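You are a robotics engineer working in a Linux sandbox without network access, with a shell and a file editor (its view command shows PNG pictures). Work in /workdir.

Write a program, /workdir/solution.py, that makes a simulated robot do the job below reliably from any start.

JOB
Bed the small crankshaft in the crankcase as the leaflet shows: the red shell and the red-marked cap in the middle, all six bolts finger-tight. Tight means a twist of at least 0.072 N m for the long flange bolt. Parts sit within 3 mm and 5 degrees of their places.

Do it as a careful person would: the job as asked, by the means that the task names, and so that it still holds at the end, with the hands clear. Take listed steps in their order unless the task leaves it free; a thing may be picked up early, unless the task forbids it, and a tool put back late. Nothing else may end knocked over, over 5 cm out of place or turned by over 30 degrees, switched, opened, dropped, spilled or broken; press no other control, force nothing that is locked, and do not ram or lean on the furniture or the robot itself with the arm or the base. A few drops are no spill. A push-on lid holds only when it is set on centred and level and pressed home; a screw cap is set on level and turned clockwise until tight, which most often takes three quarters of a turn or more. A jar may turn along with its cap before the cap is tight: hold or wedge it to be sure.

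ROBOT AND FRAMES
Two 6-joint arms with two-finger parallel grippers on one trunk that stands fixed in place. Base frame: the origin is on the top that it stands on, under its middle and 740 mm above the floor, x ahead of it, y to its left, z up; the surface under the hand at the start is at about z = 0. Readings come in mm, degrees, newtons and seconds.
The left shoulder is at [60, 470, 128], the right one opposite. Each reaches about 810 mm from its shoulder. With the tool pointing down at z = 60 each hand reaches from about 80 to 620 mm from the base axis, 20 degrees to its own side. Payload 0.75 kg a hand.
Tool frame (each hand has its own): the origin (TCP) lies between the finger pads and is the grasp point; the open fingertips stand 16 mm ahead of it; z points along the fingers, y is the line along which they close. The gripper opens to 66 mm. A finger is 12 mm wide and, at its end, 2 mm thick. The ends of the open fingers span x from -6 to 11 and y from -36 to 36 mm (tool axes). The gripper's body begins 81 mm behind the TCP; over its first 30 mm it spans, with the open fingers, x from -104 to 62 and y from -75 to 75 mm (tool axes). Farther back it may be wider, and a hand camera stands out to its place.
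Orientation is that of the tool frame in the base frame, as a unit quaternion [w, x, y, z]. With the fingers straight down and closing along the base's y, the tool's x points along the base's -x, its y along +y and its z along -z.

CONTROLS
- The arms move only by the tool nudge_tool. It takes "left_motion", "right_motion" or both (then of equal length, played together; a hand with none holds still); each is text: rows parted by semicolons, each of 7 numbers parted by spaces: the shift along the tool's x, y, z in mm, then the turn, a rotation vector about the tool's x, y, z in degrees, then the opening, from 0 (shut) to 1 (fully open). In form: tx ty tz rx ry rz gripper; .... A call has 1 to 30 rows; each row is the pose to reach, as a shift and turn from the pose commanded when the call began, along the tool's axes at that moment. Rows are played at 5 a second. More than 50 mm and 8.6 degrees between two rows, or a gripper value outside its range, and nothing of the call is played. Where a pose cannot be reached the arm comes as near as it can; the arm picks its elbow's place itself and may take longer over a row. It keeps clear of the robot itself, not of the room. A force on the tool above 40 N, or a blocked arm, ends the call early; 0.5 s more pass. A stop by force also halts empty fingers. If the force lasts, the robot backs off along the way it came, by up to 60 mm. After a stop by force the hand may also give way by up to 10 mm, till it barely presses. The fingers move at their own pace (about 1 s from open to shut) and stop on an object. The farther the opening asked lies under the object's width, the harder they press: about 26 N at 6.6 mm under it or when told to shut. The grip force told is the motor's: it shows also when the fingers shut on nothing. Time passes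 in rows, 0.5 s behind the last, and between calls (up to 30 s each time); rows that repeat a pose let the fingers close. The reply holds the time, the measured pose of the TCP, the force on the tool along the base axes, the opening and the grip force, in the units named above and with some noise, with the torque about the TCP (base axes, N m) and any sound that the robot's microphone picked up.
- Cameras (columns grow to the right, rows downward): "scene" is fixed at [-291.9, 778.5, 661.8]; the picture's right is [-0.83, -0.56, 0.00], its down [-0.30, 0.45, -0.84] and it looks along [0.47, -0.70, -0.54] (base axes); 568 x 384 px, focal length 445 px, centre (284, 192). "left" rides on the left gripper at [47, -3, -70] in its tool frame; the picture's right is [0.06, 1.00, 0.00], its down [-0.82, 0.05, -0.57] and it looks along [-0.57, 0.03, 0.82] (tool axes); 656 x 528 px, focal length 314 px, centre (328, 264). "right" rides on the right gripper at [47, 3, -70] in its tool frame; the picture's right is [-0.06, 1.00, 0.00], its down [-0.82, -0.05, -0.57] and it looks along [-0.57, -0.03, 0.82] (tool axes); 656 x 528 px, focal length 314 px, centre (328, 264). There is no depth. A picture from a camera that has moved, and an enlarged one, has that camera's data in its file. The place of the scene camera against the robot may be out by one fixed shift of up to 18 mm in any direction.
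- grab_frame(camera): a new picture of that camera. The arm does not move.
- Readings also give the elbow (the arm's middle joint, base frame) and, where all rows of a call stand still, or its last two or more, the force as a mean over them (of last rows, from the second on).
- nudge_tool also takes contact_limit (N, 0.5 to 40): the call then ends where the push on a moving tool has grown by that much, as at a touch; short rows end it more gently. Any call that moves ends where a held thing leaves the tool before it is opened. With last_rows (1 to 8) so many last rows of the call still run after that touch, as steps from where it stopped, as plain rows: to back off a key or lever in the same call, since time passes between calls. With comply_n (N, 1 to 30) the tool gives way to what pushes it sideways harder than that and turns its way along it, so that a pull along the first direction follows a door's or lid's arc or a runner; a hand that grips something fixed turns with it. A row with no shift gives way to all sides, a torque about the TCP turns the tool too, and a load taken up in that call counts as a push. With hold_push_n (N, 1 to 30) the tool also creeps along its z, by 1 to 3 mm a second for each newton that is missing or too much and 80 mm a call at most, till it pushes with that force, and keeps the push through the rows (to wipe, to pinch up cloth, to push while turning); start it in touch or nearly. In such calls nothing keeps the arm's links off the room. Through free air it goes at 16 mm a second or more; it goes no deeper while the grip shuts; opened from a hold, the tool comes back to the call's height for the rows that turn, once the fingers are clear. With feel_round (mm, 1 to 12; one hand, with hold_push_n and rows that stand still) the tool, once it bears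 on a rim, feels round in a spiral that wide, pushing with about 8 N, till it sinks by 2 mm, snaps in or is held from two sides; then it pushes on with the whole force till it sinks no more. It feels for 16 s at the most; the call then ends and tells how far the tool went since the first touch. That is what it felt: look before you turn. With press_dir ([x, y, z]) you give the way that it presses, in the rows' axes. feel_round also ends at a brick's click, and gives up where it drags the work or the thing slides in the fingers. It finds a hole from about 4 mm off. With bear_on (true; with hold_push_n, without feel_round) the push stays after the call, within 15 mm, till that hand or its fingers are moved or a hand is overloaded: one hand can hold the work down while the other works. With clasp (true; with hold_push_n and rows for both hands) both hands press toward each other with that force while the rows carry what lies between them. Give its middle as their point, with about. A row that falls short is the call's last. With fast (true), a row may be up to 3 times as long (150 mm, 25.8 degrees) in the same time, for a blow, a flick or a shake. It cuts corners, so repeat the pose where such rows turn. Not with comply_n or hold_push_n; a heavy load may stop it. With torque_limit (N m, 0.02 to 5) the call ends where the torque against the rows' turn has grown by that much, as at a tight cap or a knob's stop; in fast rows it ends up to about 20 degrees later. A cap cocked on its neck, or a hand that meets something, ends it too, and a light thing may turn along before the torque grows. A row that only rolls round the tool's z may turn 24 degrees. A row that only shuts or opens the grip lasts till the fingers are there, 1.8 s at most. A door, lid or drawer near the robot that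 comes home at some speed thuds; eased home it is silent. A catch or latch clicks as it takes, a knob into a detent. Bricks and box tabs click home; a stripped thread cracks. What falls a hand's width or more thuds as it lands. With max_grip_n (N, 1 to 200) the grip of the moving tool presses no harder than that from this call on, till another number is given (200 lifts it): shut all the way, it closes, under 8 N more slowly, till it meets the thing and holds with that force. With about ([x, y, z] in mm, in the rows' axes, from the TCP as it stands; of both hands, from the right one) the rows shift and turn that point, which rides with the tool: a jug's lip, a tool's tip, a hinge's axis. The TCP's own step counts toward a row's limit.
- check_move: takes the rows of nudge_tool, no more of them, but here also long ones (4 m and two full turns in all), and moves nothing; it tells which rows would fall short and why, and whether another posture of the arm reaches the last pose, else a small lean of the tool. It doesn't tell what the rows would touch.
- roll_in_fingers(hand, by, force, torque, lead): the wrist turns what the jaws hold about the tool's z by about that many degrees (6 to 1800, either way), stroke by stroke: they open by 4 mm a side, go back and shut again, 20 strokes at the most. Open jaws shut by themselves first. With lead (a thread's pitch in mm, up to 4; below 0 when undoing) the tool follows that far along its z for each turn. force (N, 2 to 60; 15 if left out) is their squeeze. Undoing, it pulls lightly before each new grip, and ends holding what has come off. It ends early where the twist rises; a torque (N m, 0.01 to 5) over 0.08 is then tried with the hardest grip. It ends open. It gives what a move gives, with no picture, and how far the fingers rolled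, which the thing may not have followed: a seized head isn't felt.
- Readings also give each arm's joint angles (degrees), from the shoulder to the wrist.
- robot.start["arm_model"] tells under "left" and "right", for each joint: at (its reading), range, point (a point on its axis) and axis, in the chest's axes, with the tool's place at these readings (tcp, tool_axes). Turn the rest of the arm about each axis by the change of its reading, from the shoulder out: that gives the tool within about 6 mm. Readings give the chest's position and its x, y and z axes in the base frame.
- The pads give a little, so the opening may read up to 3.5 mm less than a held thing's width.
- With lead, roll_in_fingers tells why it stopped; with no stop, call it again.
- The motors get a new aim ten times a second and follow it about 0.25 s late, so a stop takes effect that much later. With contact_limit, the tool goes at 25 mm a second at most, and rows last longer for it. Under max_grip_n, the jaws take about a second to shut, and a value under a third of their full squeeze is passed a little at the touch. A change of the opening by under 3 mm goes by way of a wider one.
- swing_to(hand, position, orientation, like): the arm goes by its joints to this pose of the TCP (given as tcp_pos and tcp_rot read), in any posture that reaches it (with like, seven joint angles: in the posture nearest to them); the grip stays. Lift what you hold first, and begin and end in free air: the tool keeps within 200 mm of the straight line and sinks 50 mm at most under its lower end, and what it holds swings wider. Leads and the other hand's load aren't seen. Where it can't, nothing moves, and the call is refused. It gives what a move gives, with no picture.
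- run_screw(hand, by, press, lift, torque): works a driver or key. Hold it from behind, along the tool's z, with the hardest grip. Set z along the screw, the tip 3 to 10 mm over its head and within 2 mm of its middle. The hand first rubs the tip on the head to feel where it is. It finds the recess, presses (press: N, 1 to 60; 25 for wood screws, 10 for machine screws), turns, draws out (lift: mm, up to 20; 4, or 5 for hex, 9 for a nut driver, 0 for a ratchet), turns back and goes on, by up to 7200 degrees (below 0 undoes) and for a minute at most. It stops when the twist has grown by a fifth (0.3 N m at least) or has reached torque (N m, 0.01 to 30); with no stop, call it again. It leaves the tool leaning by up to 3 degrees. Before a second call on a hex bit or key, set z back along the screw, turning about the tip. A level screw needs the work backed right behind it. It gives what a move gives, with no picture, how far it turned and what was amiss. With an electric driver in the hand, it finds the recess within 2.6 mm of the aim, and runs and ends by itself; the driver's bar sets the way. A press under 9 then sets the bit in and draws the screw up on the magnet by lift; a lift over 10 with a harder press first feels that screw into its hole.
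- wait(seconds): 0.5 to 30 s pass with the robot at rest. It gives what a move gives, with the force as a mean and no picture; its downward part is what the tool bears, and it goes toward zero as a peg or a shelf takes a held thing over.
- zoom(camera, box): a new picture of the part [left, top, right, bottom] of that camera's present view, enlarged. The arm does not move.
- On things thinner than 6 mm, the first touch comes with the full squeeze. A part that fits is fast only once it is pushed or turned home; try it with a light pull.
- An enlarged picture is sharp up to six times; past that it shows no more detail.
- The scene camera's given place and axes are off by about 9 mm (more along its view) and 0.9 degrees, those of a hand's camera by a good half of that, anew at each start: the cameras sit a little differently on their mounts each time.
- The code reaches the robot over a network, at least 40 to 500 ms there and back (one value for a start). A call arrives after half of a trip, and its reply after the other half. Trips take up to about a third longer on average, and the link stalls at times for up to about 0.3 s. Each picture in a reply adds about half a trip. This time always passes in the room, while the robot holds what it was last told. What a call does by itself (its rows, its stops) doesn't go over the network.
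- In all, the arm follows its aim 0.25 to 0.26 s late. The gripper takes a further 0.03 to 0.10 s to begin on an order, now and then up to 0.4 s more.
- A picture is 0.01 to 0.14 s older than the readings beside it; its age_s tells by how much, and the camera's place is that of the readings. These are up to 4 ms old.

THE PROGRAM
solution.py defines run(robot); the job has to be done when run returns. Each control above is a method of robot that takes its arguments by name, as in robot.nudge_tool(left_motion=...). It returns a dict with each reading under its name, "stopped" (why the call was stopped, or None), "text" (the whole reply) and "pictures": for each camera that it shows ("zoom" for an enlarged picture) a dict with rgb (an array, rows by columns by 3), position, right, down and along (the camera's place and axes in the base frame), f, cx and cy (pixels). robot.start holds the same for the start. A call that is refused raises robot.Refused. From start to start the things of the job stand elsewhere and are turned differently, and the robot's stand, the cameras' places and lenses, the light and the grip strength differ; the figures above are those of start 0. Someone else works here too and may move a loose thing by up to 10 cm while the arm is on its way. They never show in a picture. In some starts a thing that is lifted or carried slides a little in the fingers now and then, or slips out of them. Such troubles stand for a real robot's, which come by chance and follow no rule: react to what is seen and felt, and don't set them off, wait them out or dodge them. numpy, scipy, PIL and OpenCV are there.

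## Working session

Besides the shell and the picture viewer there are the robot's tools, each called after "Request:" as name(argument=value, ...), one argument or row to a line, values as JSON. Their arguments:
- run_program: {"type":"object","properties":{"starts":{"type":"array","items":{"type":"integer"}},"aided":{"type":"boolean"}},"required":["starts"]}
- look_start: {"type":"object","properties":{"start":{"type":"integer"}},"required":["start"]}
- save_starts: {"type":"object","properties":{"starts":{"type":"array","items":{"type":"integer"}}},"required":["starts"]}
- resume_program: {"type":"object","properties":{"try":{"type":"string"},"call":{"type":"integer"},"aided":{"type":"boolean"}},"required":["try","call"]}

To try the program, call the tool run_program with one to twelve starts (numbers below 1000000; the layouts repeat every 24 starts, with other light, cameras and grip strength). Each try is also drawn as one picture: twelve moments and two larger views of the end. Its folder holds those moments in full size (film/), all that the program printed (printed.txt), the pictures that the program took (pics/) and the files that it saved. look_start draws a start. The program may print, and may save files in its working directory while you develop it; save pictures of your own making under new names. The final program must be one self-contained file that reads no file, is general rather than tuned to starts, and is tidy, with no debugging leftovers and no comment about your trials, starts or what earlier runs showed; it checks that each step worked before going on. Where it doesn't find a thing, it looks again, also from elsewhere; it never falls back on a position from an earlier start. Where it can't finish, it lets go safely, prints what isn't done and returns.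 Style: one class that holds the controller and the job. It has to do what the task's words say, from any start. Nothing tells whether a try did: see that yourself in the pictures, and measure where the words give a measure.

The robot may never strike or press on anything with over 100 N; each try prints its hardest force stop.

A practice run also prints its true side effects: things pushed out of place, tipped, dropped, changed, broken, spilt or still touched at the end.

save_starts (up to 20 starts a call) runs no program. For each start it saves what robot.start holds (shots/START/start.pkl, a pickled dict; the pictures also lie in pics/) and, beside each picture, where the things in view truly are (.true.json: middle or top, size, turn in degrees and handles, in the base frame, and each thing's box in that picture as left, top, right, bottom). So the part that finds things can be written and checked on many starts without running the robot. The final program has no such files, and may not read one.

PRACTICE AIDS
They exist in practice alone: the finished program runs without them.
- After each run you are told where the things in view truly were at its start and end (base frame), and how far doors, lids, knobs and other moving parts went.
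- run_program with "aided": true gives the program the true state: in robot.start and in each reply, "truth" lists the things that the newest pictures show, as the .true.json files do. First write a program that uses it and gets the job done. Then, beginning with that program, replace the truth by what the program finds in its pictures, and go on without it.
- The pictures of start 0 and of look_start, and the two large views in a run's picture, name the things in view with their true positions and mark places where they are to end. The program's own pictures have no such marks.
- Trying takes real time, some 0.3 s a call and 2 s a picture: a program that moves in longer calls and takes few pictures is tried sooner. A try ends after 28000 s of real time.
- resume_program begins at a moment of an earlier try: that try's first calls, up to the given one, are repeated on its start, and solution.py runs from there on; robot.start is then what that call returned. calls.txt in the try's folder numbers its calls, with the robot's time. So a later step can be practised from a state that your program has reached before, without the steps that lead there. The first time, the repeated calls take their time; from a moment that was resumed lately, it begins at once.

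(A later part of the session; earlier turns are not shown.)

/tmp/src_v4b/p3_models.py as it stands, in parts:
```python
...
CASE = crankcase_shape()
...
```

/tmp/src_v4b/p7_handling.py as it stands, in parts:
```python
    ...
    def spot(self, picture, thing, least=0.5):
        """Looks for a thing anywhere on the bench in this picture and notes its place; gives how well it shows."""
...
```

Request:
run_program(
  starts=[10,11,12,13,14,15,16,17,18,19],
  aided=true,
)

```text
start 10: the program ran to its end; ended at 1425 s after 817 calls; force stops 3, the hardest at 56 N; side effects: none; picture: runs/050_start10/film.png
truly, at the start (base frame, mm): small crankshaft middle [230.0, 323.0, 42.0], turned -104.0 degrees; copper bearing shell middle [-10.0, 325.0, 21.0], turned -70.0 degrees; narrow main cap middle [212.0, -136.0, 14.0], turned -62.0 degrees; red bearing shell middle [26.0, 228.0, 21.0], turned -70.0 degrees; wide main cap middle [134.0, -64.0, 14.0], turned -91.0 degrees; copper bearing shell middle [8.0, 276.0, 21.0], turned -70.0 degrees; narrow main cap middle [268.0, -252.0, 14.0], turned -78.0 degrees; long flange bolt middle [68.0, -214.0, 29.0], turned -114.0 degrees; long flange bolt middle [110.0, -233.0, 29.0], turned -114.0 degrees; long flange bolt middle [49.0, -256.0, 29.0], turned -114.0 degrees; long flange bolt middle [91.0, -275.0, 29.0], turned -114.0 degrees; leaflet middle [455.0, 44.0, 133.0], turned -76.0 degrees; long bolt holder middle [89.0, -224.0, 15.0], turned -114.0 degrees; crankshaft holder middle [228.0, 314.0, 19.0], turned -104.0 degrees
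truly, at the end (base frame, mm): small crankshaft middle [240.0, 299.0, 42.0], turned -95.0 degrees; copper bearing shell middle [158.0, 11.0, 64.0], turned 90.0 degrees; narrow main cap middle [212.0, -136.0, 14.0], turned -62.0 degrees; red bearing shell middle [160.0, 79.0, 63.0], turned -90.0 degrees; wide main cap middle [134.0, -64.0, 14.0], turned -91.0 degrees; copper bearing shell middle [207.0, 201.0, 8.0], turned -90.0 degrees; narrow main cap middle [268.0, -252.0, 14.0], turned -78.0 degrees; long flange bolt middle [87.0, -172.0, 29.0], turned -114.0 degrees; long flange bolt middle [129.0, -191.0, 29.0], turned -114.0 degrees; long flange bolt middle [68.0, -214.0, 29.0], turned -114.0 degrees; long flange bolt middle [110.0, -233.0, 29.0], turned -114.0 degrees; long flange bolt middle [49.0, -256.0, 29.0], turned -114.0 degrees; long flange bolt middle [91.0, -275.0, 29.0], turned -114.0 degrees; crankshaft holder middle [239.0, 294.0, 19.0], turned -95.0 degrees; shell holder middle [7.0, 278.0, 12.0], turned -70.0 degrees; long bolt holder middle [89.0, -224.0, 15.0], turned -114.0 degrees
208 t366  held copper shell 0.83 [0.2 0.1 -3.8 0.2 -6.8 -0.3]
221 t385 LEVEL copper shell 10.82
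262 t448 DROP 10 242 [168.5 102.6 192.0]
269 t457 FOUND inverted crankshaft [160.8 81.7 72.0] up [-1.0 -0.0 0.0] 6
385 t626 FOUND inverted crankshaft [226.4 316.9 40.6] up [0.5 0.0 0.8] 7
431 t719 FOUND inverted crankshaft [225.8 320.7 40.7] up [-0.0 0.0 1.0] 8
450 t765 LEVEL red shell 12.03
498 t836 INSPECT copper shell [0.0 66.0 0.0] 0.92 None
514 t862 FOUND copper shell [203.6 216.1 17.4] up [0.0 -0.0 1.0]
534 t899 >> row 6 (left hand): the force on the tool passed its limit at 49 N (the read
546 t915 FOUND copper shell [203.6 214.6 17.3] up [0.0 -0.0 1.0]
576 t966 FOUND copper shell [203.5 214.2 17.3] up [0.0 -0.0 1.0]
590 t994 >> row 5 (left hand): the force on the tool passed its limit at 56 N (the read
592 t996 >> row 8 (left hand): the force on the tool passed its limit at 52 N (the read
604 t1012 FOUND copper shell [205.3 205.7 17.8] up [-0.0 0.0 1.0]
636 t1067 FOUND copper shell [204.6 204.7 17.5] up [0.0 -0.0 1.0]
678 t1141 FOUND copper shell [204.6 204.5 17.3] up [0.0 -0.0 1.0]
707 t1199 FOUND copper shell [204.6 204.5 17.4] up [0.0 -0.0 1.0]
737 t1262 FOUND copper shell [204.5 204.6 17.4] up [0.0 -0.0 1.0]
768 t1325 FOUND copper shell [204.7 204.6 17.2] up [0.0 -0.0 1.0]
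796 t1384 FOUND copper shell [204.4 204.6 17.3] up [0.0 -0.0 1.0]
art=d.crankshaft(); d.recover(part) | self.reseat_shells() | self.mark('reseat'); return super().reseat_shells() | if not self.sits(hand, shell) and shell["in"] is not self.crankcase: | self.recover(part) | art['kind']} that slipped from the fingers could not be set up again") | a copper shell that slipped from the fingers could not be set up again
real 1366 cpu 162 MB 258

start 11: the program ran to its end; ended at 1155 s after 530 calls; force stops 2, the hardest at 40 N; side effects: none; picture: runs/050_start11/film.png
truly, at the start (base frame, mm): small crankshaft middle [47.0, -249.0, 42.0], turned 83.0 degrees; copper bearing shell middle [261.0, -265.0, 21.0], turned 110.0 degrees; narrow main cap middle [37.0, 295.0, 14.0], turned 100.0 degrees; red bearing shell middle [226.0, -167.0, 21.0], turned 110.0 degrees; wide main cap middle [65.0, 211.0, 14.0], turned 92.0 degrees; copper bearing shell middle [244.0, -216.0, 21.0], turned 110.0 degrees; narrow main cap middle [209.0, 245.0, 14.0], turned 54.0 degrees; long flange bolt middle [341.0, 151.0, 29.0], turned 89.0 degrees; long flange bolt middle [295.0, 151.0, 29.0], turned 89.0 degrees; long flange bolt middle [341.0, 197.0, 29.0], turned 89.0 degrees; long flange bolt middle [295.0, 197.0, 29.0], turned 89.0 degrees; long flange bolt middle [342.0, 243.0, 29.0], turned 89.0 degrees; long flange bolt middle [296.0, 243.0, 29.0], turned 89.0 degrees; long bolt holder middle [318.0, 197.0, 15.0], turned 89.0 degrees; shell holder middle [244.0, -216.0, 12.0], turned 110.0 degrees; crankshaft holder middle [48.0, -240.0, 19.0], turned 83.0 degrees
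truly, at the end (base frame, mm): small crankshaft middle [45.0, -248.0, 42.0], turned 84.0 degrees; copper bearing shell middle [140.0, 86.0, 63.0], turned 90.0 degrees; narrow main cap middle [37.0, 295.0, 14.0], turned 100.0 degrees; red bearing shell middle [140.0, 20.0, 63.0], turned 90.0 degrees; wide main cap middle [65.0, 211.0, 14.0], turned 92.0 degrees; copper bearing shell middle [283.0, -479.0, 9.0], turned 111.0 degrees; narrow main cap middle [209.0, 245.0, 14.0], turned 54.0 degrees; long flange bolt middle [341.0, 151.0, 29.0], turned 89.0 degrees; long flange bolt middle [295.0, 151.0, 29.0], turned 89.0 degrees; long flange bolt middle [341.0, 197.0, 29.0], turned 89.0 degrees; long flange bolt middle [295.0, 197.0, 29.0], turned 89.0 degrees; shell holder middle [338.0, -419.0, 12.0], turned 105.0 degrees; crankshaft holder middle [46.0, -239.0, 19.0], turned 84.0 degrees; long bolt holder middle [318.0, 197.0, 15.0], turned 89.0 degrees
231 t478 DROP 35 277 [131.9 -25.3 192.0]
238 t488 FOUND crankshaft [146.4 -11.8 78.1] up [1.0 0.1 0.2] 6
309 t634 >> row 5 (right hand): the force on the tool passed its limit at 40 N (the rea
311 t639 >> row 15 (right hand): the force on the tool passed its limit at 40 N (the re
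332 t718 FOUND crankshaft [298.6 -447.5 30.6] up [0.3 -0.2 0.9] 7
374 t825  standing crankshaft holder 0.46 [-0.5 0.1 -0.1 0.0 0.0 0.1] at [53.8 -241.8 0.5]
391 t858 FOUND crankshaft [52.0 -240.4 41.9] up [0.0 -0.0 1.0] 7
442 t966 INSPECT copper shell [0.0 66.0 0.0] 0.94 None
458 t997 FOUND copper shell [136.5 -173.6 8.9] up [0.0 1.0 0.0]
461 t1006  standing shell holder 0.0 [-6.5 4.0 -0.0 -0.0 0.0 6.0] at [256.6 -217.6 0.7]
524 t1136 FOUND copper shell [289.1 -487.6 9.8] up [-0.0 1.0 0.0]
530 t1154 DRAG False
art=d.crankshaft(); d.recover(part) | self.reseat_shells() | self.mark('reseat'); return super().reseat_shells() | if not self.sits(hand, shell) and shell["in"] is not self.crankcase: | self.recover(part) | art['kind']} that slipped from the fingers could not be set up again") | a copper shell that slipped from the fingers could not be set up again
real 1272 cpu 171 MB 258

start 12: the program ran to its end; ended at 2763 s after 1552 calls; force stops 0; side effects: none; picture: runs/050_start12/film.png
truly, at the start (base frame, mm): small crankshaft middle [185.0, 332.0, 42.0], turned -87.0 degrees; copper bearing shell middle [-33.0, 280.0, 21.0], turned -59.0 degrees; narrow main cap middle [134.0, -175.0, 14.0], turned -80.0 degrees; red bearing shell middle [21.0, 192.0, 21.0], turned -59.0 degrees; wide main cap middle [239.0, -195.0, 14.0], turned -91.0 degrees; copper bearing shell middle [-6.0, 236.0, 21.0], turned -59.0 degrees; narrow main cap middle [141.0, -292.0, 14.0], turned -79.0 degrees; long flange bolt middle [18.0, -237.0, 29.0], turned -89.0 degrees; long flange bolt middle [64.0, -236.0, 29.0], turned -89.0 degrees; long flange bolt middle [18.0, -283.0, 29.0], turned -89.0 degrees; long flange bolt middle [64.0, -282.0, 29.0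], turned -89.0 degrees; long flange bolt middle [19.0, -329.0, 29.0], turned -89.0 degrees; long flange bolt middle [65.0, -328.0, 29.0], turned -89.0 degrees; grey bench bin middle [590.0, 450.0, 38.0], turned -94.0 degrees; crankshaft holder middle [185.0, 322.0, 19.0], turned -87.0 degrees; leaflet middle [444.0, -44.0, 133.0], turned -73.0 degrees
truly, at the end (base frame, mm): small crankshaft middle [160.0, -11.0, 72.0], turned -90.0 degrees; narrow main cap middle [160.0, 46.0, 86.0], turned -90.0 degrees; wide main cap middle [160.0, -20.0, 86.0], turned -91.0 degrees; narrow main cap middle [160.0, -86.0, 86.0], turned -89.0 degrees; long flange bolt middle [134.0, -20.0, 85.0], turned -106.0 degrees; long flange bolt middle [187.0, -20.0, 85.0], turned -105.0 degrees; long flange bolt middle [133.0, 46.0, 85.0], turned -104.0 degrees; long flange bolt middle [187.0, 46.0, 85.0], turned -163.0 degrees; long flange bolt middle [133.0, -86.0, 85.0], turned 135.0 degrees; long flange bolt middle [187.0, -86.0, 85.0], turned -165.0 degrees; crankshaft holder middle [185.0, 322.0, 19.0], turned -87.0 degrees; long bolt holder middle [41.0, -283.0, 15.0], turned -89.0 degrees; shell holder middle [-6.0, 236.0, 12.0], turned -59.0 degrees; leaflet middle [451.0, -44.0, 133.0], turned -75.0 degrees
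233 t433 DROP 60 343 [164.8 51.5 192.0]
270 t632 FOUND inverted crankshaft [279.3 50.0 26.8] up [-0.0 -0.0 1.0] 36
319 t756 FOUND inverted crankshaft [185.1 320.1 41.7] up [0.0 -0.0 1.0] 8
1474 t2605 KEYWAY
1530 t2726 LEVEL crankshaft 3.11
END
real 3160 cpu 555 MB 260

start 13: the program ran to its end; ended at 1201 s after 597 calls; force stops 2, the hardest at 55 N; side effects: none; picture: runs/050_start13/film.png
truly, at the start (base frame, mm): small crankshaft middle [241.0, 391.0, 42.0], turned -117.0 degrees; copper bearing shell middle [16.0, 281.0, 21.0], turned -99.0 degrees; narrow main cap middle [305.0, -130.0, 14.0], turned -49.0 degrees; red bearing shell middle [-1.0, 178.0, 21.0], turned -99.0 degrees; wide main cap middle [187.0, -70.0, 14.0], turned -86.0 degrees; copper bearing shell middle [8.0, 229.0, 21.0], turned -99.0 degrees; narrow main cap middle [131.0, -247.0, 14.0], turned -74.0 degrees; long flange bolt middle [69.0, -89.0, 29.0], turned -92.0 degrees; long flange bolt middle [115.0, -91.0, 29.0], turned -92.0 degrees; long flange bolt middle [67.0, -135.0, 29.0], turned -92.0 degrees; long flange bolt middle [113.0, -137.0, 29.0], turned -92.0 degrees; long flange bolt middle [65.0, -181.0, 29.0], turned -92.0 degrees; long flange bolt middle [111.0, -183.0, 29.0], turned -92.0 degrees; leaflet middle [464.0, -31.0, 133.0], turned -92.0 degrees; crankshaft holder middle [237.0, 382.0, 19.0], turned -117.0 degrees; long bolt holder middle [90.0, -136.0, 15.0], turned -92.0 degrees
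truly, at the end (base frame, mm): small crankshaft middle [250.0, 385.0, 42.0], turned -111.0 degrees; copper bearing shell middle [160.0, 14.0, 63.0], turned -90.0 degrees; narrow main cap middle [305.0, -130.0, 14.0], turned -49.0 degrees; red bearing shell middle [159.0, 80.0, 64.0], turned -90.0 degrees; wide main cap middle [187.0, -70.0, 14.0], turned -86.0 degrees; copper bearing shell middle [176.0, 119.0, 43.0], turned -16.0 degrees; narrow main cap middle [131.0, -247.0, 14.0], turned -74.0 degrees; long flange bolt middle [69.0, -89.0, 29.0], turned -92.0 degrees; long flange bolt middle [115.0, -91.0, 29.0], turned -92.0 degrees; long flange bolt middle [67.0, -135.0, 29.0], turned -92.0 degrees; long flange bolt middle [113.0, -137.0, 29.0], turned -92.0 degrees; long flange bolt middle [65.0, -181.0, 29.0], turned -92.0 degrees; long flange bolt middle [111.0, -183.0, 29.0], turned -92.0 degrees; shell holder middle [8.0, 229.0, 12.0], turned -99.0 degrees; blue bench bin middle [590.0, -830.0, 38.0], turned -87.0 degrees; crankshaft holder middle [246.0, 376.0, 19.0], turned -111.0 degrees
162 t305  held copper shell 0.78 [-0.1 0.0 -1.1 -0.1 3.3 0.2]
200 t366  held copper shell 0.84 [-2.0 -0.4 3.2 -0.2 3.3 -0.2]
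252 t446 DROP 80 309 [189.3 168.8 192.0]
259 t455 FOUND crankshaft [181.2 185.1 61.9] up [0.4 -0.5 0.8] 6
310 t560  standing crankshaft holder 0.48 [-0.1 1.4 -0.0 -0.0 0.0 0.0] at [242.5 381.4 0.4]
327 t589 FOUND crankshaft [243.7 380.0 42.3] up [0.0 -0.0 1.0] 7
368 t672 INSPECT copper shell [0.0 66.0 0.0] 0.93 None
423 t792 FOUND copper shell [235.0 307.2 6.6] up [-0.0 0.0 -1.0]
437 t820 >> row 5 (left hand): the force on the tool passed its limit at 48 N (the read
439 t823 >> row 7 (left hand): the force on the tool passed its limit at 55 N (the read
its(hand, shell) and shell["in"] is not self.crankcase: | self.recover(part) | (self.hunt_crankshaft if heavy else self.hunt)(part) | UND',t['kind'],f(t['place'][:3,3]),'up',f(t['place'][2,:3]),loud=True) | f"a {part['kind']} that slipped from the fingers was not found again") | rror: a copper shell that slipped from the fingers was not found again
real 1567 cpu 341 MB 261

start 14: the program ran to its end; ended at 920 s after 575 calls; force stops 0; side effects: none; picture: runs/050_start14/film.png
truly, at the start (base frame, mm): small crankshaft middle [200.0, 296.0, 42.0], turned -91.0 degrees; copper bearing shell middle [113.0, 354.0, 21.0], turned -119.0 degrees; narrow main cap middle [94.0, -141.0, 14.0], turned -97.0 degrees; wide main cap middle [218.0, -178.0, 14.0], turned -98.0 degrees; narrow main cap middle [170.0, -290.0, 14.0], turned -85.0 degrees; long flange bolt middle [-1.0, -220.0, 29.0], turned -79.0 degrees; long flange bolt middle [44.0, -211.0, 29.0], turned -79.0 degrees; long flange bolt middle [8.0, -265.0, 29.0], turned -79.0 degrees; long flange bolt middle [53.0, -256.0, 29.0], turned -79.0 degrees; long flange bolt middle [17.0, -310.0, 29.0], turned -79.0 degrees; long flange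 bolt middle [62.0, -301.0, 29.0], turned -79.0 degrees; grey bench bin middle [590.0, 500.0, 38.0], turned -94.0 degrees; crankshaft holder middle [200.0, 286.0, 19.0], turned -91.0 degrees; leaflet middle [417.0, -90.0, 133.0], turned -88.0 degrees; shell holder middle [88.0, 309.0, 12.0], turned -119.0 degrees
truly, at the end (base frame, mm): small crankshaft middle [160.0, 39.0, 72.0], turned -90.0 degrees; copper bearing shell middle [160.0, -36.0, 63.0], turned -90.0 degrees; narrow main cap middle [94.0, -141.0, 14.0], turned -97.0 degrees; red bearing shell middle [160.0, 30.0, 63.0], turned -90.0 degrees; wide main cap middle [218.0, -178.0, 14.0], turned -98.0 degrees; copper bearing shell middle [160.0, 95.0, 63.0], turned -90.0 degrees; narrow main cap middle [170.0, -290.0, 14.0], turned -85.0 degrees; long flange bolt middle [-1.0, -220.0, 29.0], turned -79.0 degrees; long flange bolt middle [44.0, -211.0, 29.0], turned -79.0 degrees; long flange bolt middle [8.0, -265.0, 29.0], turned -79.0 degrees; long flange bolt middle [53.0, -256.0, 29.0], turned -79.0 degrees; long flange bolt middle [17.0, -310.0, 29.0], turned -79.0 degrees; long flange bolt middle [62.0, -301.0, 29.0], turned -79.0 degrees; long bolt holder middle [30.0, -260.0, 15.0], turned -79.0 degrees; leaflet middle [417.0, -90.0, 133.0], turned -88.0 degrees; shell holder middle [89.0, 309.0, 12.0], turned -119.0 degrees
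198 t304 SLID shell holder [8.4 -28.8 0.0 0.0 0.0 -20.0] True
198 t304 taken copper shell False 65.3
225 t348  held copper shell 0.91 [2.4 0.0 -4.7 0.0 -7.1 -0.1]
249 t380 LEVEL copper shell 10.08
283 t435  held copper shell 0.83 [1.9 0.0 -4.9 0.0 -6.4 -0.0]
333 t507 SLID shell holder [-18.3 25.4 0.0 0.0 0.0 19.2] True
362 t554 DROP 100 259 [183.3 140.6 192.0]
369 t562 FOUND crankshaft [157.6 175.6 54.4] up [0.5 -0.4 0.8] 6
372 t596  standing crankshaft holder 0.05 [-5.4 7.5 -0.0 0.0 -0.0 6.7] at [199.1 295.8 0.8]
408 t652  standing crankshaft holder 0.3 [3.5 2.2 0.0 0.0 0.0 0.3] at [255.5 372.6 3.5]
434 t696 FOUND crankshaft [253.1 372.1 40.9] up [-0.0 0.0 1.0] 8
473 t771 LEVEL copper shell -8.63
END
real 1053 cpu 116 MB 260

start 15: the program ran to its end; ended at 1047 s after 540 calls; force stops 0; side effects: none; picture: runs/050_start15/film.png
truly, at the start (base frame, mm): small crankshaft middle [216.0, 273.0, 42.0], turned -65.0 degrees; copper bearing shell middle [-7.0, 232.0, 21.0], turned -88.0 degrees; narrow main cap middle [217.0, -284.0, 14.0], turned -111.0 degrees; red bearing shell middle [-4.0, 128.0, 21.0], turned -88.0 degrees; wide main cap middle [249.0, -213.0, 14.0], turned -60.0 degrees; copper bearing shell middle [-5.0, 180.0, 21.0], turned -88.0 degrees; narrow main cap middle [308.0, -323.0, 14.0], turned -114.0 degrees; grey bench bin middle [590.0, 450.0, 38.0], turned -94.0 degrees; long bolt holder middle [118.0, -243.0, 15.0], turned -91.0 degrees; crankshaft holder middle [220.0, 264.0, 19.0], turned -65.0 degrees
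truly, at the end (base frame, mm): small crankshaft middle [160.0, -11.0, 72.0], turned -90.0 degrees; copper bearing shell middle [160.0, -86.0, 63.0], turned -90.0 degrees; narrow main cap middle [217.0, -284.0, 14.0], turned -111.0 degrees; red bearing shell middle [160.0, -20.0, 63.0], turned -90.0 degrees; wide main cap middle [249.0, -213.0, 14.0], turned -60.0 degrees; copper bearing shell middle [160.0, 46.0, 63.0], turned -90.0 degrees; narrow main cap middle [308.0, -323.0, 14.0], turned -114.0 degrees; long flange bolt middle [96.0, -197.0, 29.0], turned -91.0 degrees; long flange bolt middle [142.0, -197.0, 29.0], turned -91.0 degrees; long flange bolt middle [95.0, -243.0, 29.0], turned -91.0 degrees; long flange bolt middle [141.0, -243.0, 29.0], turned -91.0 degrees; long flange bolt middle [94.0, -289.0, 29.0], turned -91.0 degrees; long flange bolt middle [140.0, -289.0, 29.0], turned -91.0 degrees; long bolt holder middle [118.0, -243.0, 15.0], turned -91.0 degrees; shell holder middle [-5.0, 179.0, 12.0], turned -88.0 degrees; leaflet middle [501.0, 84.0, 133.0], turned -81.0 degrees
149 t281 LEVEL red shell -29.7
164 t306 LEVEL red shell -33.91
190 t346 LEVEL red shell -34.52
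346 t598 DROP 120 291 [191.4 110.0 192.0]
371 t721 FOUND crankshaft [292.5 220.9 29.2] up [0.2 -0.0 1.0] 24
374 t755  standing crankshaft holder 0.06 [10.2 -5.1 -0.3 -0.0 0.0 -3.1] at [230.5 265.6 -0.2]
412 t816  standing crankshaft holder 0.5 [1.3 -0.7 -0.0 -0.0 -0.0 -0.0] at [229.4 303.6 2.8]
432 t855 FOUND crankshaft [228.9 305.7 41.1] up [-0.0 -0.0 1.0] 8
END
real 1561 cpu 376 MB 258

start 16: the program ran to its end; ended at 811 s after 485 calls; force stops 0; side effects: none; picture: runs/050_start16/film.png
truly, at the start (base frame, mm): small crankshaft middle [60.0, -247.0, 42.0], turned 100.0 degrees; copper bearing shell middle [168.0, -287.0, 21.0], turned 59.0 degrees; narrow main cap middle [-26.0, 273.0, 14.0], turned 68.0 degrees; red bearing shell middle [222.0, -197.0, 21.0], turned 59.0 degrees; wide main cap middle [80.0, 193.0, 14.0], turned 104.0 degrees; copper bearing shell middle [195.0, -242.0, 21.0], turned 59.0 degrees; narrow main cap middle [166.0, 270.0, 14.0], turned 82.0 degrees; long flange bolt middle [289.0, 148.0, 29.0], turned 57.0 degrees; long flange bolt middle [314.0, 187.0, 29.0], turned 57.0 degrees; long flange bolt middle [275.0, 212.0, 29.0], turned 57.0 degrees; long flange bolt middle [339.0, 225.0, 29.0], turned 57.0 degrees; long flange bolt middle [300.0, 250.0, 29.0], turned 57.0 degrees; long bolt holder middle [294.0, 199.0, 15.0], turned 57.0 degrees; shell holder middle [195.0, -242.0, 12.0], turned 59.0 degrees; crankshaft holder middle [58.0, -237.0, 19.0], turned 100.0 degrees
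truly, at the end (base frame, mm): small crankshaft middle [140.0, 11.0, 72.0], turned 90.0 degrees; copper bearing shell middle [140.0, 86.0, 63.0], turned 90.0 degrees; narrow main cap middle [-26.0, 273.0, 14.0], turned 68.0 degrees; red bearing shell middle [140.0, 20.0, 63.0], turned 90.0 degrees; wide main cap middle [80.0, 193.0, 14.0], turned 104.0 degrees; copper bearing shell middle [140.0, -46.0, 63.0], turned 90.0 degrees; narrow main cap middle [166.0, 270.0, 14.0], turned 82.0 degrees; long flange bolt middle [289.0, 148.0, 29.0], turned 57.0 degrees; long flange bolt middle [250.0, 173.0, 29.0], turned 57.0 degrees; long flange bolt middle [314.0, 187.0, 29.0], turned 57.0 degrees; long flange bolt middle [300.0, 250.0, 29.0], turned 57.0 degrees; long bolt holder middle [294.0, 199.0, 15.0], turned 57.0 degrees; shell holder middle [195.0, -242.0, 12.0], turned 59.0 degrees; crankshaft holder middle [50.0, -252.0, 19.0], turned 108.0 degrees; leaflet middle [-192.0, 36.0, 133.0], turned 89.0 degrees
152 t281  held copper shell 0.88 [1.1 0.2 0.6 -0.0 -5.0 -0.1]
166 t302 LEVEL copper shell 11.49
281 t467 DROP 140 270 [98.1 -125.1 192.0]
288 t476 FOUND crankshaft [60.3 -115.3 28.6] up [-0.4 0.1 0.9] 6
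324 t561  standing crankshaft holder 0.49 [0.8 -0.2 0.0 0.0 0.0 -0.1] at [50.9 -252.7 -0.5]
347 t596 FOUND crankshaft [52.6 -251.9 40.6] up [-0.0 -0.0 1.0] 7
END
real 1057 cpu 144 MB 258

start 17: the program ran to its end; ended at 3231 s after 1869 calls; force stops 2, the hardest at 45 N; side effects: none; picture: runs/050_start17/film.png
truly, at the start (base frame, mm): small crankshaft middle [218.0, 215.0, 42.0], turned -127.0 degrees; copper bearing shell middle [51.0, 254.0, 21.0], turned -104.0 degrees; narrow main cap middle [303.0, -302.0, 14.0], turned -84.0 degrees; red bearing shell middle [26.0, 153.0, 21.0], turned -104.0 degrees; wide main cap middle [289.0, -188.0, 14.0], turned -129.0 degrees; copper bearing shell middle [39.0, 204.0, 21.0], turned -104.0 degrees; narrow main cap middle [201.0, -228.0, 14.0], turned -68.0 degrees; long flange bolt middle [0.0, -172.0, 29.0], turned -87.0 degrees; long flange bolt middle [46.0, -170.0, 29.0], turned -87.0 degrees; long flange bolt middle [2.0, -218.0, 29.0], turned -87.0 degrees; long flange bolt middle [48.0, -215.0, 29.0], turned -87.0 degrees; long flange bolt middle [5.0, -264.0, 29.0], turned -87.0 degrees; long flange bolt middle [51.0, -261.0, 29.0], turned -87.0 degrees; grey bench bin middle [590.0, 450.0, 38.0], turned -94.0 degrees; crankshaft holder middle [212.0, 207.0, 19.0], turned -127.0 degrees
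truly, at the end (base frame, mm): small crankshaft middle [160.0, -10.0, 72.0], turned -90.0 degrees; narrow main cap middle [160.0, 46.0, 86.0], turned -90.0 degrees; wide main cap middle [160.0, -20.0, 86.0], turned -90.0 degrees; narrow main cap middle [160.0, -86.0, 86.0], turned -90.0 degrees; long flange bolt middle [133.0, -20.0, 85.0], turned -166.0 degrees; long flange bolt middle [187.0, -20.0, 85.0], turned -105.0 degrees; long flange bolt middle [134.0, 46.0, 85.0], turned 73.0 degrees; long flange bolt middle [187.0, 46.0, 85.0], turned -105.0 degrees; long flange bolt middle [133.0, -86.0, 85.0], turned -167.0 degrees; long flange bolt middle [186.0, -86.0, 85.0], turned -145.0 degrees; crankshaft holder middle [135.0, 333.0, 19.0], turned -129.0 degrees; long bolt holder middle [25.0, -215.0, 15.0], turned -88.0 degrees; shell holder middle [25.0, 209.0, 12.0], turned -91.0 degrees
126 t243 LEVEL red shell 13.99
283 t484 DROP 165 231 [198.0 154.4 192.0]
332 t754 FOUND inverted crankshaft [279.9 122.2 26.4] up [-0.1 -0.0 1.0] 48
335 t787  standing crankshaft holder 0.0 [16.8 -2.5 -0.0 -0.0 -0.0 -6.0] at [219.6 197.5 -0.2]
365 t838  standing crankshaft holder 0.53 [-0.0 1.4 0.0 -0.0 0.0 0.2] at [199.6 10.3 0.0]
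366 t842 >> row 11 (left hand): the force on the tool passed its limit at 40 N (the rea
368 t848 >> row 25 (left hand): the force on the tool passed its limit at 45 N (the rea
382 t876 FOUND inverted crankshaft [199.4 5.1 99.8] up [0.1 -0.0 1.0] 8
385 t909  standing crankshaft holder 0.23 [0.7 3.3 -0.4 0.0 -0.0 3.1] at [200.3 12.3 -0.4]
414 t964  standing crankshaft holder 0.43 [0.1 2.5 -0.0 0.0 -0.0 -0.0] at [122.4 340.1 3.9]
459 t1037 FOUND inverted crankshaft [126.8 332.3 41.3] up [0.2 0.0 1.0] 8
504 t1135 FOUND inverted crankshaft [130.4 335.3 40.8] up [0.0 0.0 1.0] 8
1358 t2417  run in True 2304 free 0.09 max 0.14
1789 t3076 KEYWAY
1849 t3197 LEVEL crankshaft 5.0
END
real 3556 cpu 730 MB 258

start 18: the program ran to its end; ended at 731 s after 418 calls; force stops 0; side effects: none; picture: runs/050_start18/film.png
truly, at the start (base frame, mm): small crankshaft middle [201.0, 326.0, 42.0], turned -105.0 degrees; copper bearing shell middle [-8.0, 265.0, 21.0], turned -84.0 degrees; narrow main cap middle [322.0, -266.0, 14.0], turned -119.0 degrees; red bearing shell middle [3.0, 161.0, 21.0], turned -84.0 degrees; wide main cap middle [181.0, -228.0, 14.0], turned -107.0 degrees; copper bearing shell middle [-2.0, 213.0, 21.0], turned -84.0 degrees; narrow main cap middle [115.0, -356.0, 14.0], turned -97.0 degrees; long flange bolt middle [13.0, -197.0, 29.0], turned -59.0 degrees; long flange bolt middle [52.0, -173.0, 29.0], turned -59.0 degrees; long flange bolt middle [36.0, -236.0, 29.0], turned -59.0 degrees; long flange bolt middle [76.0, -213.0, 29.0], turned -59.0 degrees; long flange bolt middle [60.0, -276.0, 29.0], turned -59.0 degrees; long flange bolt middle [99.0, -252.0, 29.0], turned -59.0 degrees; grey bench bin middle [590.0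, 450.0, 38.0], turned -94.0 degrees; crankshaft holder middle [199.0, 317.0, 19.0], turned -105.0 degrees; leaflet middle [405.0, 85.0, 133.0], turned -99.0 degrees
truly, at the end (base frame, mm): small crankshaft middle [160.0, -11.0, 72.0], turned -90.0 degrees; copper bearing shell middle [160.0, -86.0, 63.0], turned -90.0 degrees; narrow main cap middle [322.0, -266.0, 14.0], turned -119.0 degrees; red bearing shell middle [160.0, -20.0, 63.0], turned -90.0 degrees; wide main cap middle [181.0, -228.0, 14.0], turned -107.0 degrees; copper bearing shell middle [160.0, 46.0, 63.0], turned -90.0 degrees; narrow main cap middle [115.0, -356.0, 14.0], turned -97.0 degrees; long flange bolt middle [13.0, -197.0, 29.0], turned -59.0 degrees; long flange bolt middle [52.0, -173.0, 29.0], turned -59.0 degrees; long flange bolt middle [36.0, -236.0, 29.0], turned -59.0 degrees; long flange bolt middle [76.0, -213.0, 29.0], turned -59.0 degrees; long flange bolt middle [60.0, -276.0, 29.0], turned -59.0 degrees; long flange bolt middle [99.0, -252.0, 29.0], turned -59.0 degrees; long bolt holder middle [56.0, -225.0, 15.0], turned -59.0 degrees; leaflet middle [405.0, 85.0, 133.0], turned -99.0 degrees; shell holder middle [-3.0, 213.0, 12.0], turned -84.0 degrees
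241 t412 DROP 190 339 [192.1 182.3 192.0]
248 t421 FOUND crankshaft [186.7 182.7 32.3] up [-0.1 0.1 1.0] 6
276 t496  standing crankshaft holder 0.52 [-0.3 0.9 -0.0 0.0 0.0 0.3] at [194.9 327.8 -0.3]
292 t529 FOUND crankshaft [196.0 328.5 40.0] up [-0.0 0.0 1.0] 8
END
real 726 cpu 89 MB 258

start 19: the program ran to its end; ended at 946 s after 550 calls; force stops 0; side effects: none; picture: runs/050_start19/film.png
truly, at the start (base frame, mm): small crankshaft middle [255.0, 417.0, 42.0], turned -96.0 degrees; copper bearing shell middle [117.0, 353.0, 21.0], turned -106.0 degrees; narrow main cap middle [260.0, -197.0, 14.0], turned -86.0 degrees; red bearing shell middle [88.0, 253.0, 21.0], turned -106.0 degrees; wide main cap middle [277.0, -57.0, 14.0], turned -62.0 degrees; copper bearing shell middle [103.0, 303.0, 21.0], turned -106.0 degrees; narrow main cap middle [116.0, -286.0, 14.0], turned -107.0 degrees; long flange bolt middle [102.0, -100.0, 29.0], turned -124.0 degrees; long flange bolt middle [140.0, -125.0, 29.0], turned -124.0 degrees; long flange bolt middle [76.0, -138.0, 29.0], turned -124.0 degrees; long flange bolt middle [114.0, -164.0, 29.0], turned -124.0 degrees; long flange bolt middle [51.0, -176.0, 29.0], turned -124.0 degrees; long flange bolt middle [89.0, -202.0, 29.0], turned -124.0 degrees; leaflet middle [463.0, -11.0, 133.0], turned -94.0 degrees; long bolt holder middle [95.0, -151.0, 15.0], turned -124.0 degrees; crankshaft holder middle [254.0, 407.0, 19.0], turned -96.0 degrees
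truly, at the end (base frame, mm): small crankshaft middle [160.0, 90.0, 72.0], turned -90.0 degrees; copper bearing shell middle [160.0, 14.0, 63.0], turned -90.0 degrees; narrow main cap middle [260.0, -197.0, 14.0], turned -86.0 degrees; red bearing shell middle [160.0, 80.0, 63.0], turned -90.0 degrees; wide main cap middle [277.0, -57.0, 14.0], turned -62.0 degrees; copper bearing shell middle [160.0, 146.0, 63.0], turned -90.0 degrees; narrow main cap middle [116.0, -286.0, 14.0], turned -107.0 degrees; long flange bolt middle [102.0, -100.0, 29.0], turned -124.0 degrees; long flange bolt middle [140.0, -125.0, 29.0], turned -124.0 degrees; long flange bolt middle [76.0, -138.0, 29.0], turned -124.0 degrees; long flange bolt middle [114.0, -164.0, 29.0], turned -124.0 degrees; long flange bolt middle [51.0, -176.0, 29.0], turned -124.0 degrees; long flange bolt middle [89.0, -202.0, 29.0], turned -124.0 degrees; shell holder middle [102.0, 306.0, 12.0], turned -106.0 degrees; long bolt holder middle [95.0, -151.0, 15.0], turned -124.0 degrees; leaflet middle [463.0, -11.0, 133.0], turned -94.0 degrees
201 t329 SLID shell holder [22.7 -19.6 0.0 0.0 0.0 -20.0] True
201 t329 taken copper shell False 65.5
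316 t519 SLID shell holder [-28.7 11.8 0.0 0.0 0.0 19.7] True
340 t561 DROP 230 341 [242.8 310.0 192.0]
347 t570 FOUND crankshaft [223.3 312.2 29.2] up [0.9 -0.0 0.5] 6
350 t605  standing crankshaft holder 0.03 [-0.6 -7.9 -0.0 -0.0 0.0 3.0] at [266.6 398.2 0.3]
388 t667  standing crankshaft holder 0.43 [4.3 0.3 0.0 -0.0 0.0 -0.0] at [328.6 416.3 1.9]
433 t740 FOUND crankshaft [326.7 418.3 41.7] up [0.0 -0.0 1.0] 8
END
real 975 cpu 107 MB 260
```

```bash
cd /workdir && cp -r src /tmp/src_v4b
for s in 17 11; do echo == $s; grep -v "settle True\| case \[" runs/050_start$s/notes.txt | sed -n '/DROP/,$p' | cut -c1-130 | head -32; done
```

```text
== 17
283 t484 DROP 165 231 [198.0 154.4 192.0]
284 t485 MARK dropped
284 t485 MARK hunt crank
332 t754 FOUND inverted crankshaft [279.9 122.2 26.4] up [-0.1 -0.0 1.0] 48
335 t787  standing crankshaft holder 0.0 [16.8 -2.5 -0.0 -0.0 -0.0 -6.0] at [219.6 197.5 -0.2]
337 t789 spot crankshaft holder 0.5 [199.7 8.9 -0.0] 0
340 t796  regrasps 4 spot [290.0 460.0 0.0]
342 t796 TRANSFER left lean 3 to [199.7 8.9 42.0] up [0.0 0.0 1.0]
360 t830  grasp True 41.0
365 t838  standing crankshaft holder 0.53 [-0.0 1.4 0.0 -0.0 0.0 0.2] at [199.6 10.3 0.0]
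366 t842 >> row 11 (left hand): the force on the tool passed its limit at 40 N (the rea
368 t848 >> row 25 (left hand): the force on the tool passed its limit at 45 N (the rea
369 t849  let go at [41.3 22.1 37.0] gap 41.7 F [-0.4, -0.3, -10.1]
374 t859 MARK hunt crank
382 t876 FOUND inverted crankshaft [199.4 5.1 99.8] up [0.1 -0.0 1.0] 8
385 t909  standing crankshaft holder 0.23 [0.7 3.3 -0.4 0.0 -0.0 3.1] at [200.3 12.3 -0.4]
390 t919 spot crankshaft holder 0.82 [120.9 338.1 3.9] 144
393 t927  regrasps 4 spot [290.0 460.0 0.0]
395 t927 TRANSFER left lean 2 to [120.9 338.1 45.9] up [0.0 0.0 1.0]
409 t955  grasp True 41.2
414 t964  standing crankshaft holder 0.43 [0.1 2.5 -0.0 0.0 -0.0 -0.0] at [122.4 340.1 3.9]
445 t1005   settle False 30 [-3.1 3.4 -0.6 0.8 0.8 0.3] z 83.73
446 t1008  let go at [-30.5 353.0 -11.2] gap 41.1 F [4.2, -0.2, -3.7]
451 t1018 MARK hunt crank
459 t1037 FOUND inverted crankshaft [126.8 332.3 41.3] up [0.2 0.0 1.0] 8
462 t1056  standing crankshaft holder 0.94 [7.1 0.7 -2.1 0.0 0.0 -2.3] at [127.0 334.5 1.8]
465 t1061  regrasps 4 spot [290.0 460.0 0.0]
467 t1061 TRANSFER left lean 5 to [127.0 334.5 42.9] up [0.0 0.0 1.0]
485 t1095  grasp True 41.1
488 t1098  standing crankshaft holder 0.7 [0.4 0.9 -0.0 0.0 0.0 -0.2] at [127.8 334.9 0.8]
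491 t1105  let go at [-26.4 354.1 -19.3] gap 41.1 F [-0.5, 0.6, -13.3]
496 t1116 MARK hunt crank
== 11
231 t478 DROP 35 277 [131.9 -25.3 192.0]
232 t479 MARK dropped
232 t479 MARK hunt crank
238 t488 FOUND crankshaft [146.4 -11.8 78.1] up [1.0 0.1 0.2] 6
241 t524  standing crankshaft holder 1.0 [-0.1 0.0 0.7 -0.0 0.0 0.0] at [53.5 -241.7 0.8]
244 t531  regrasps 4 spot [290.0 -460.0 0.0]
246 t531 TRANSFER right lean 39 to [290.0 -460.0 25.0] up [0.0 0.0 1.0]
282 t591   settle False 30 [-2.6 0.7 0.6 0.3 0.2 0.5] z 107.05
307 t630  grasp True 40.9
309 t634 >> row 5 (right hand): the force on the tool passed its limit at 40 N (the rea
311 t639 >> row 15 (right hand): the force on the tool passed its limit at 40 N (the re
320 t692  let go at [-148.6 470.9 -29.4] gap 41.7 F [-0.3, 6.9, 15.7]
325 t703 MARK hunt crank
332 t718 FOUND crankshaft [298.6 -447.5 30.6] up [0.3 -0.2 0.9] 7
335 t754  standing crankshaft holder 1.0 [0.1 -0.0 0.7 -0.0 0.0 -0.0] at [53.4 -241.7 1.1]
338 t761  regrasps 4 spot [290.0 -460.0 0.0]
340 t761 TRANSFER right lean 13 to [53.4 -241.7 42.6] up [0.0 0.0 1.0]
369 t813  grasp True 41.0
374 t825  standing crankshaft holder 0.46 [-0.5 0.1 -0.1 0.0 0.0 0.1] at [53.8 -241.8 0.5]
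379 t835  let go at [94.0 258.7 -19.5] gap 41.0 F [-0.3, 0.4, -12.3]
384 t847 MARK hunt crank
391 t858 FOUND crankshaft [52.0 -240.4 41.9] up [0.0 -0.0 1.0] 7
391 t858 MARK reseat
407 t902  let go at [0.5 0.6 -20.4] gap 22.0 F [-0.5, 3.5, 0.2]
413 t913 INSPECT red shell [0.0 0.0 0.0] 0.87 [0.2 0.1 -0.2 0.0 2.9 0.1]
426 t938  let go at [0.3 66.5 -20.0] gap 17.9 F [-0.2, -0.7, -0.2]
442 t966 INSPECT copper shell [0.0 66.0 0.0] 0.94 None
442 t966 MARK hunt
449 t977  examined [145.2 -47.2 61.8] 0.26 [147.3 -48.5 73.7] up [-0.5 -0.0 0.8]
452 t983  guesses [[137, -183, 11]]
458 t997  examined [137.1 -182.9 10.8] 0.87 [136.5 -173.6 8.9] up [0.0 1.0 0.0]
458 t997 FOUND copper shell [136.5 -173.6 8.9] up [0.0 1.0 0.0]
```

```bash
cd /workdir && ls && wc -l src/*.py && cat build.sh
```

```text
build.sh
exp.py
exp0.py
exp_drop.py
exp_res.py
exp_scatter.py
exp_work.py
pics
runs
shots
solution.py
src
start0
tools
view
   109 src/dev_tail.py
    77 src/p1_geometry.py
   199 src/p2_edges.py
   246 src/p3_models.py
   223 src/p4_search.py
   108 src/p5_arm.py
   274 src/p6_control.py
   448 src/p7_handling.py
   288 src/p8_recovery.py
   192 src/p9_job.py
  2164 total
#!/bin/bash
cd /workdir
if [ "$1" = final ]; then cat src/p[0-9]_*.py > solution.py; else cat src/p[0-9]_*.py src/dev_tail.py exp.py > solution.py; fi
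python3 -c "compile(open('solution.py').read(),'s','exec')"
```

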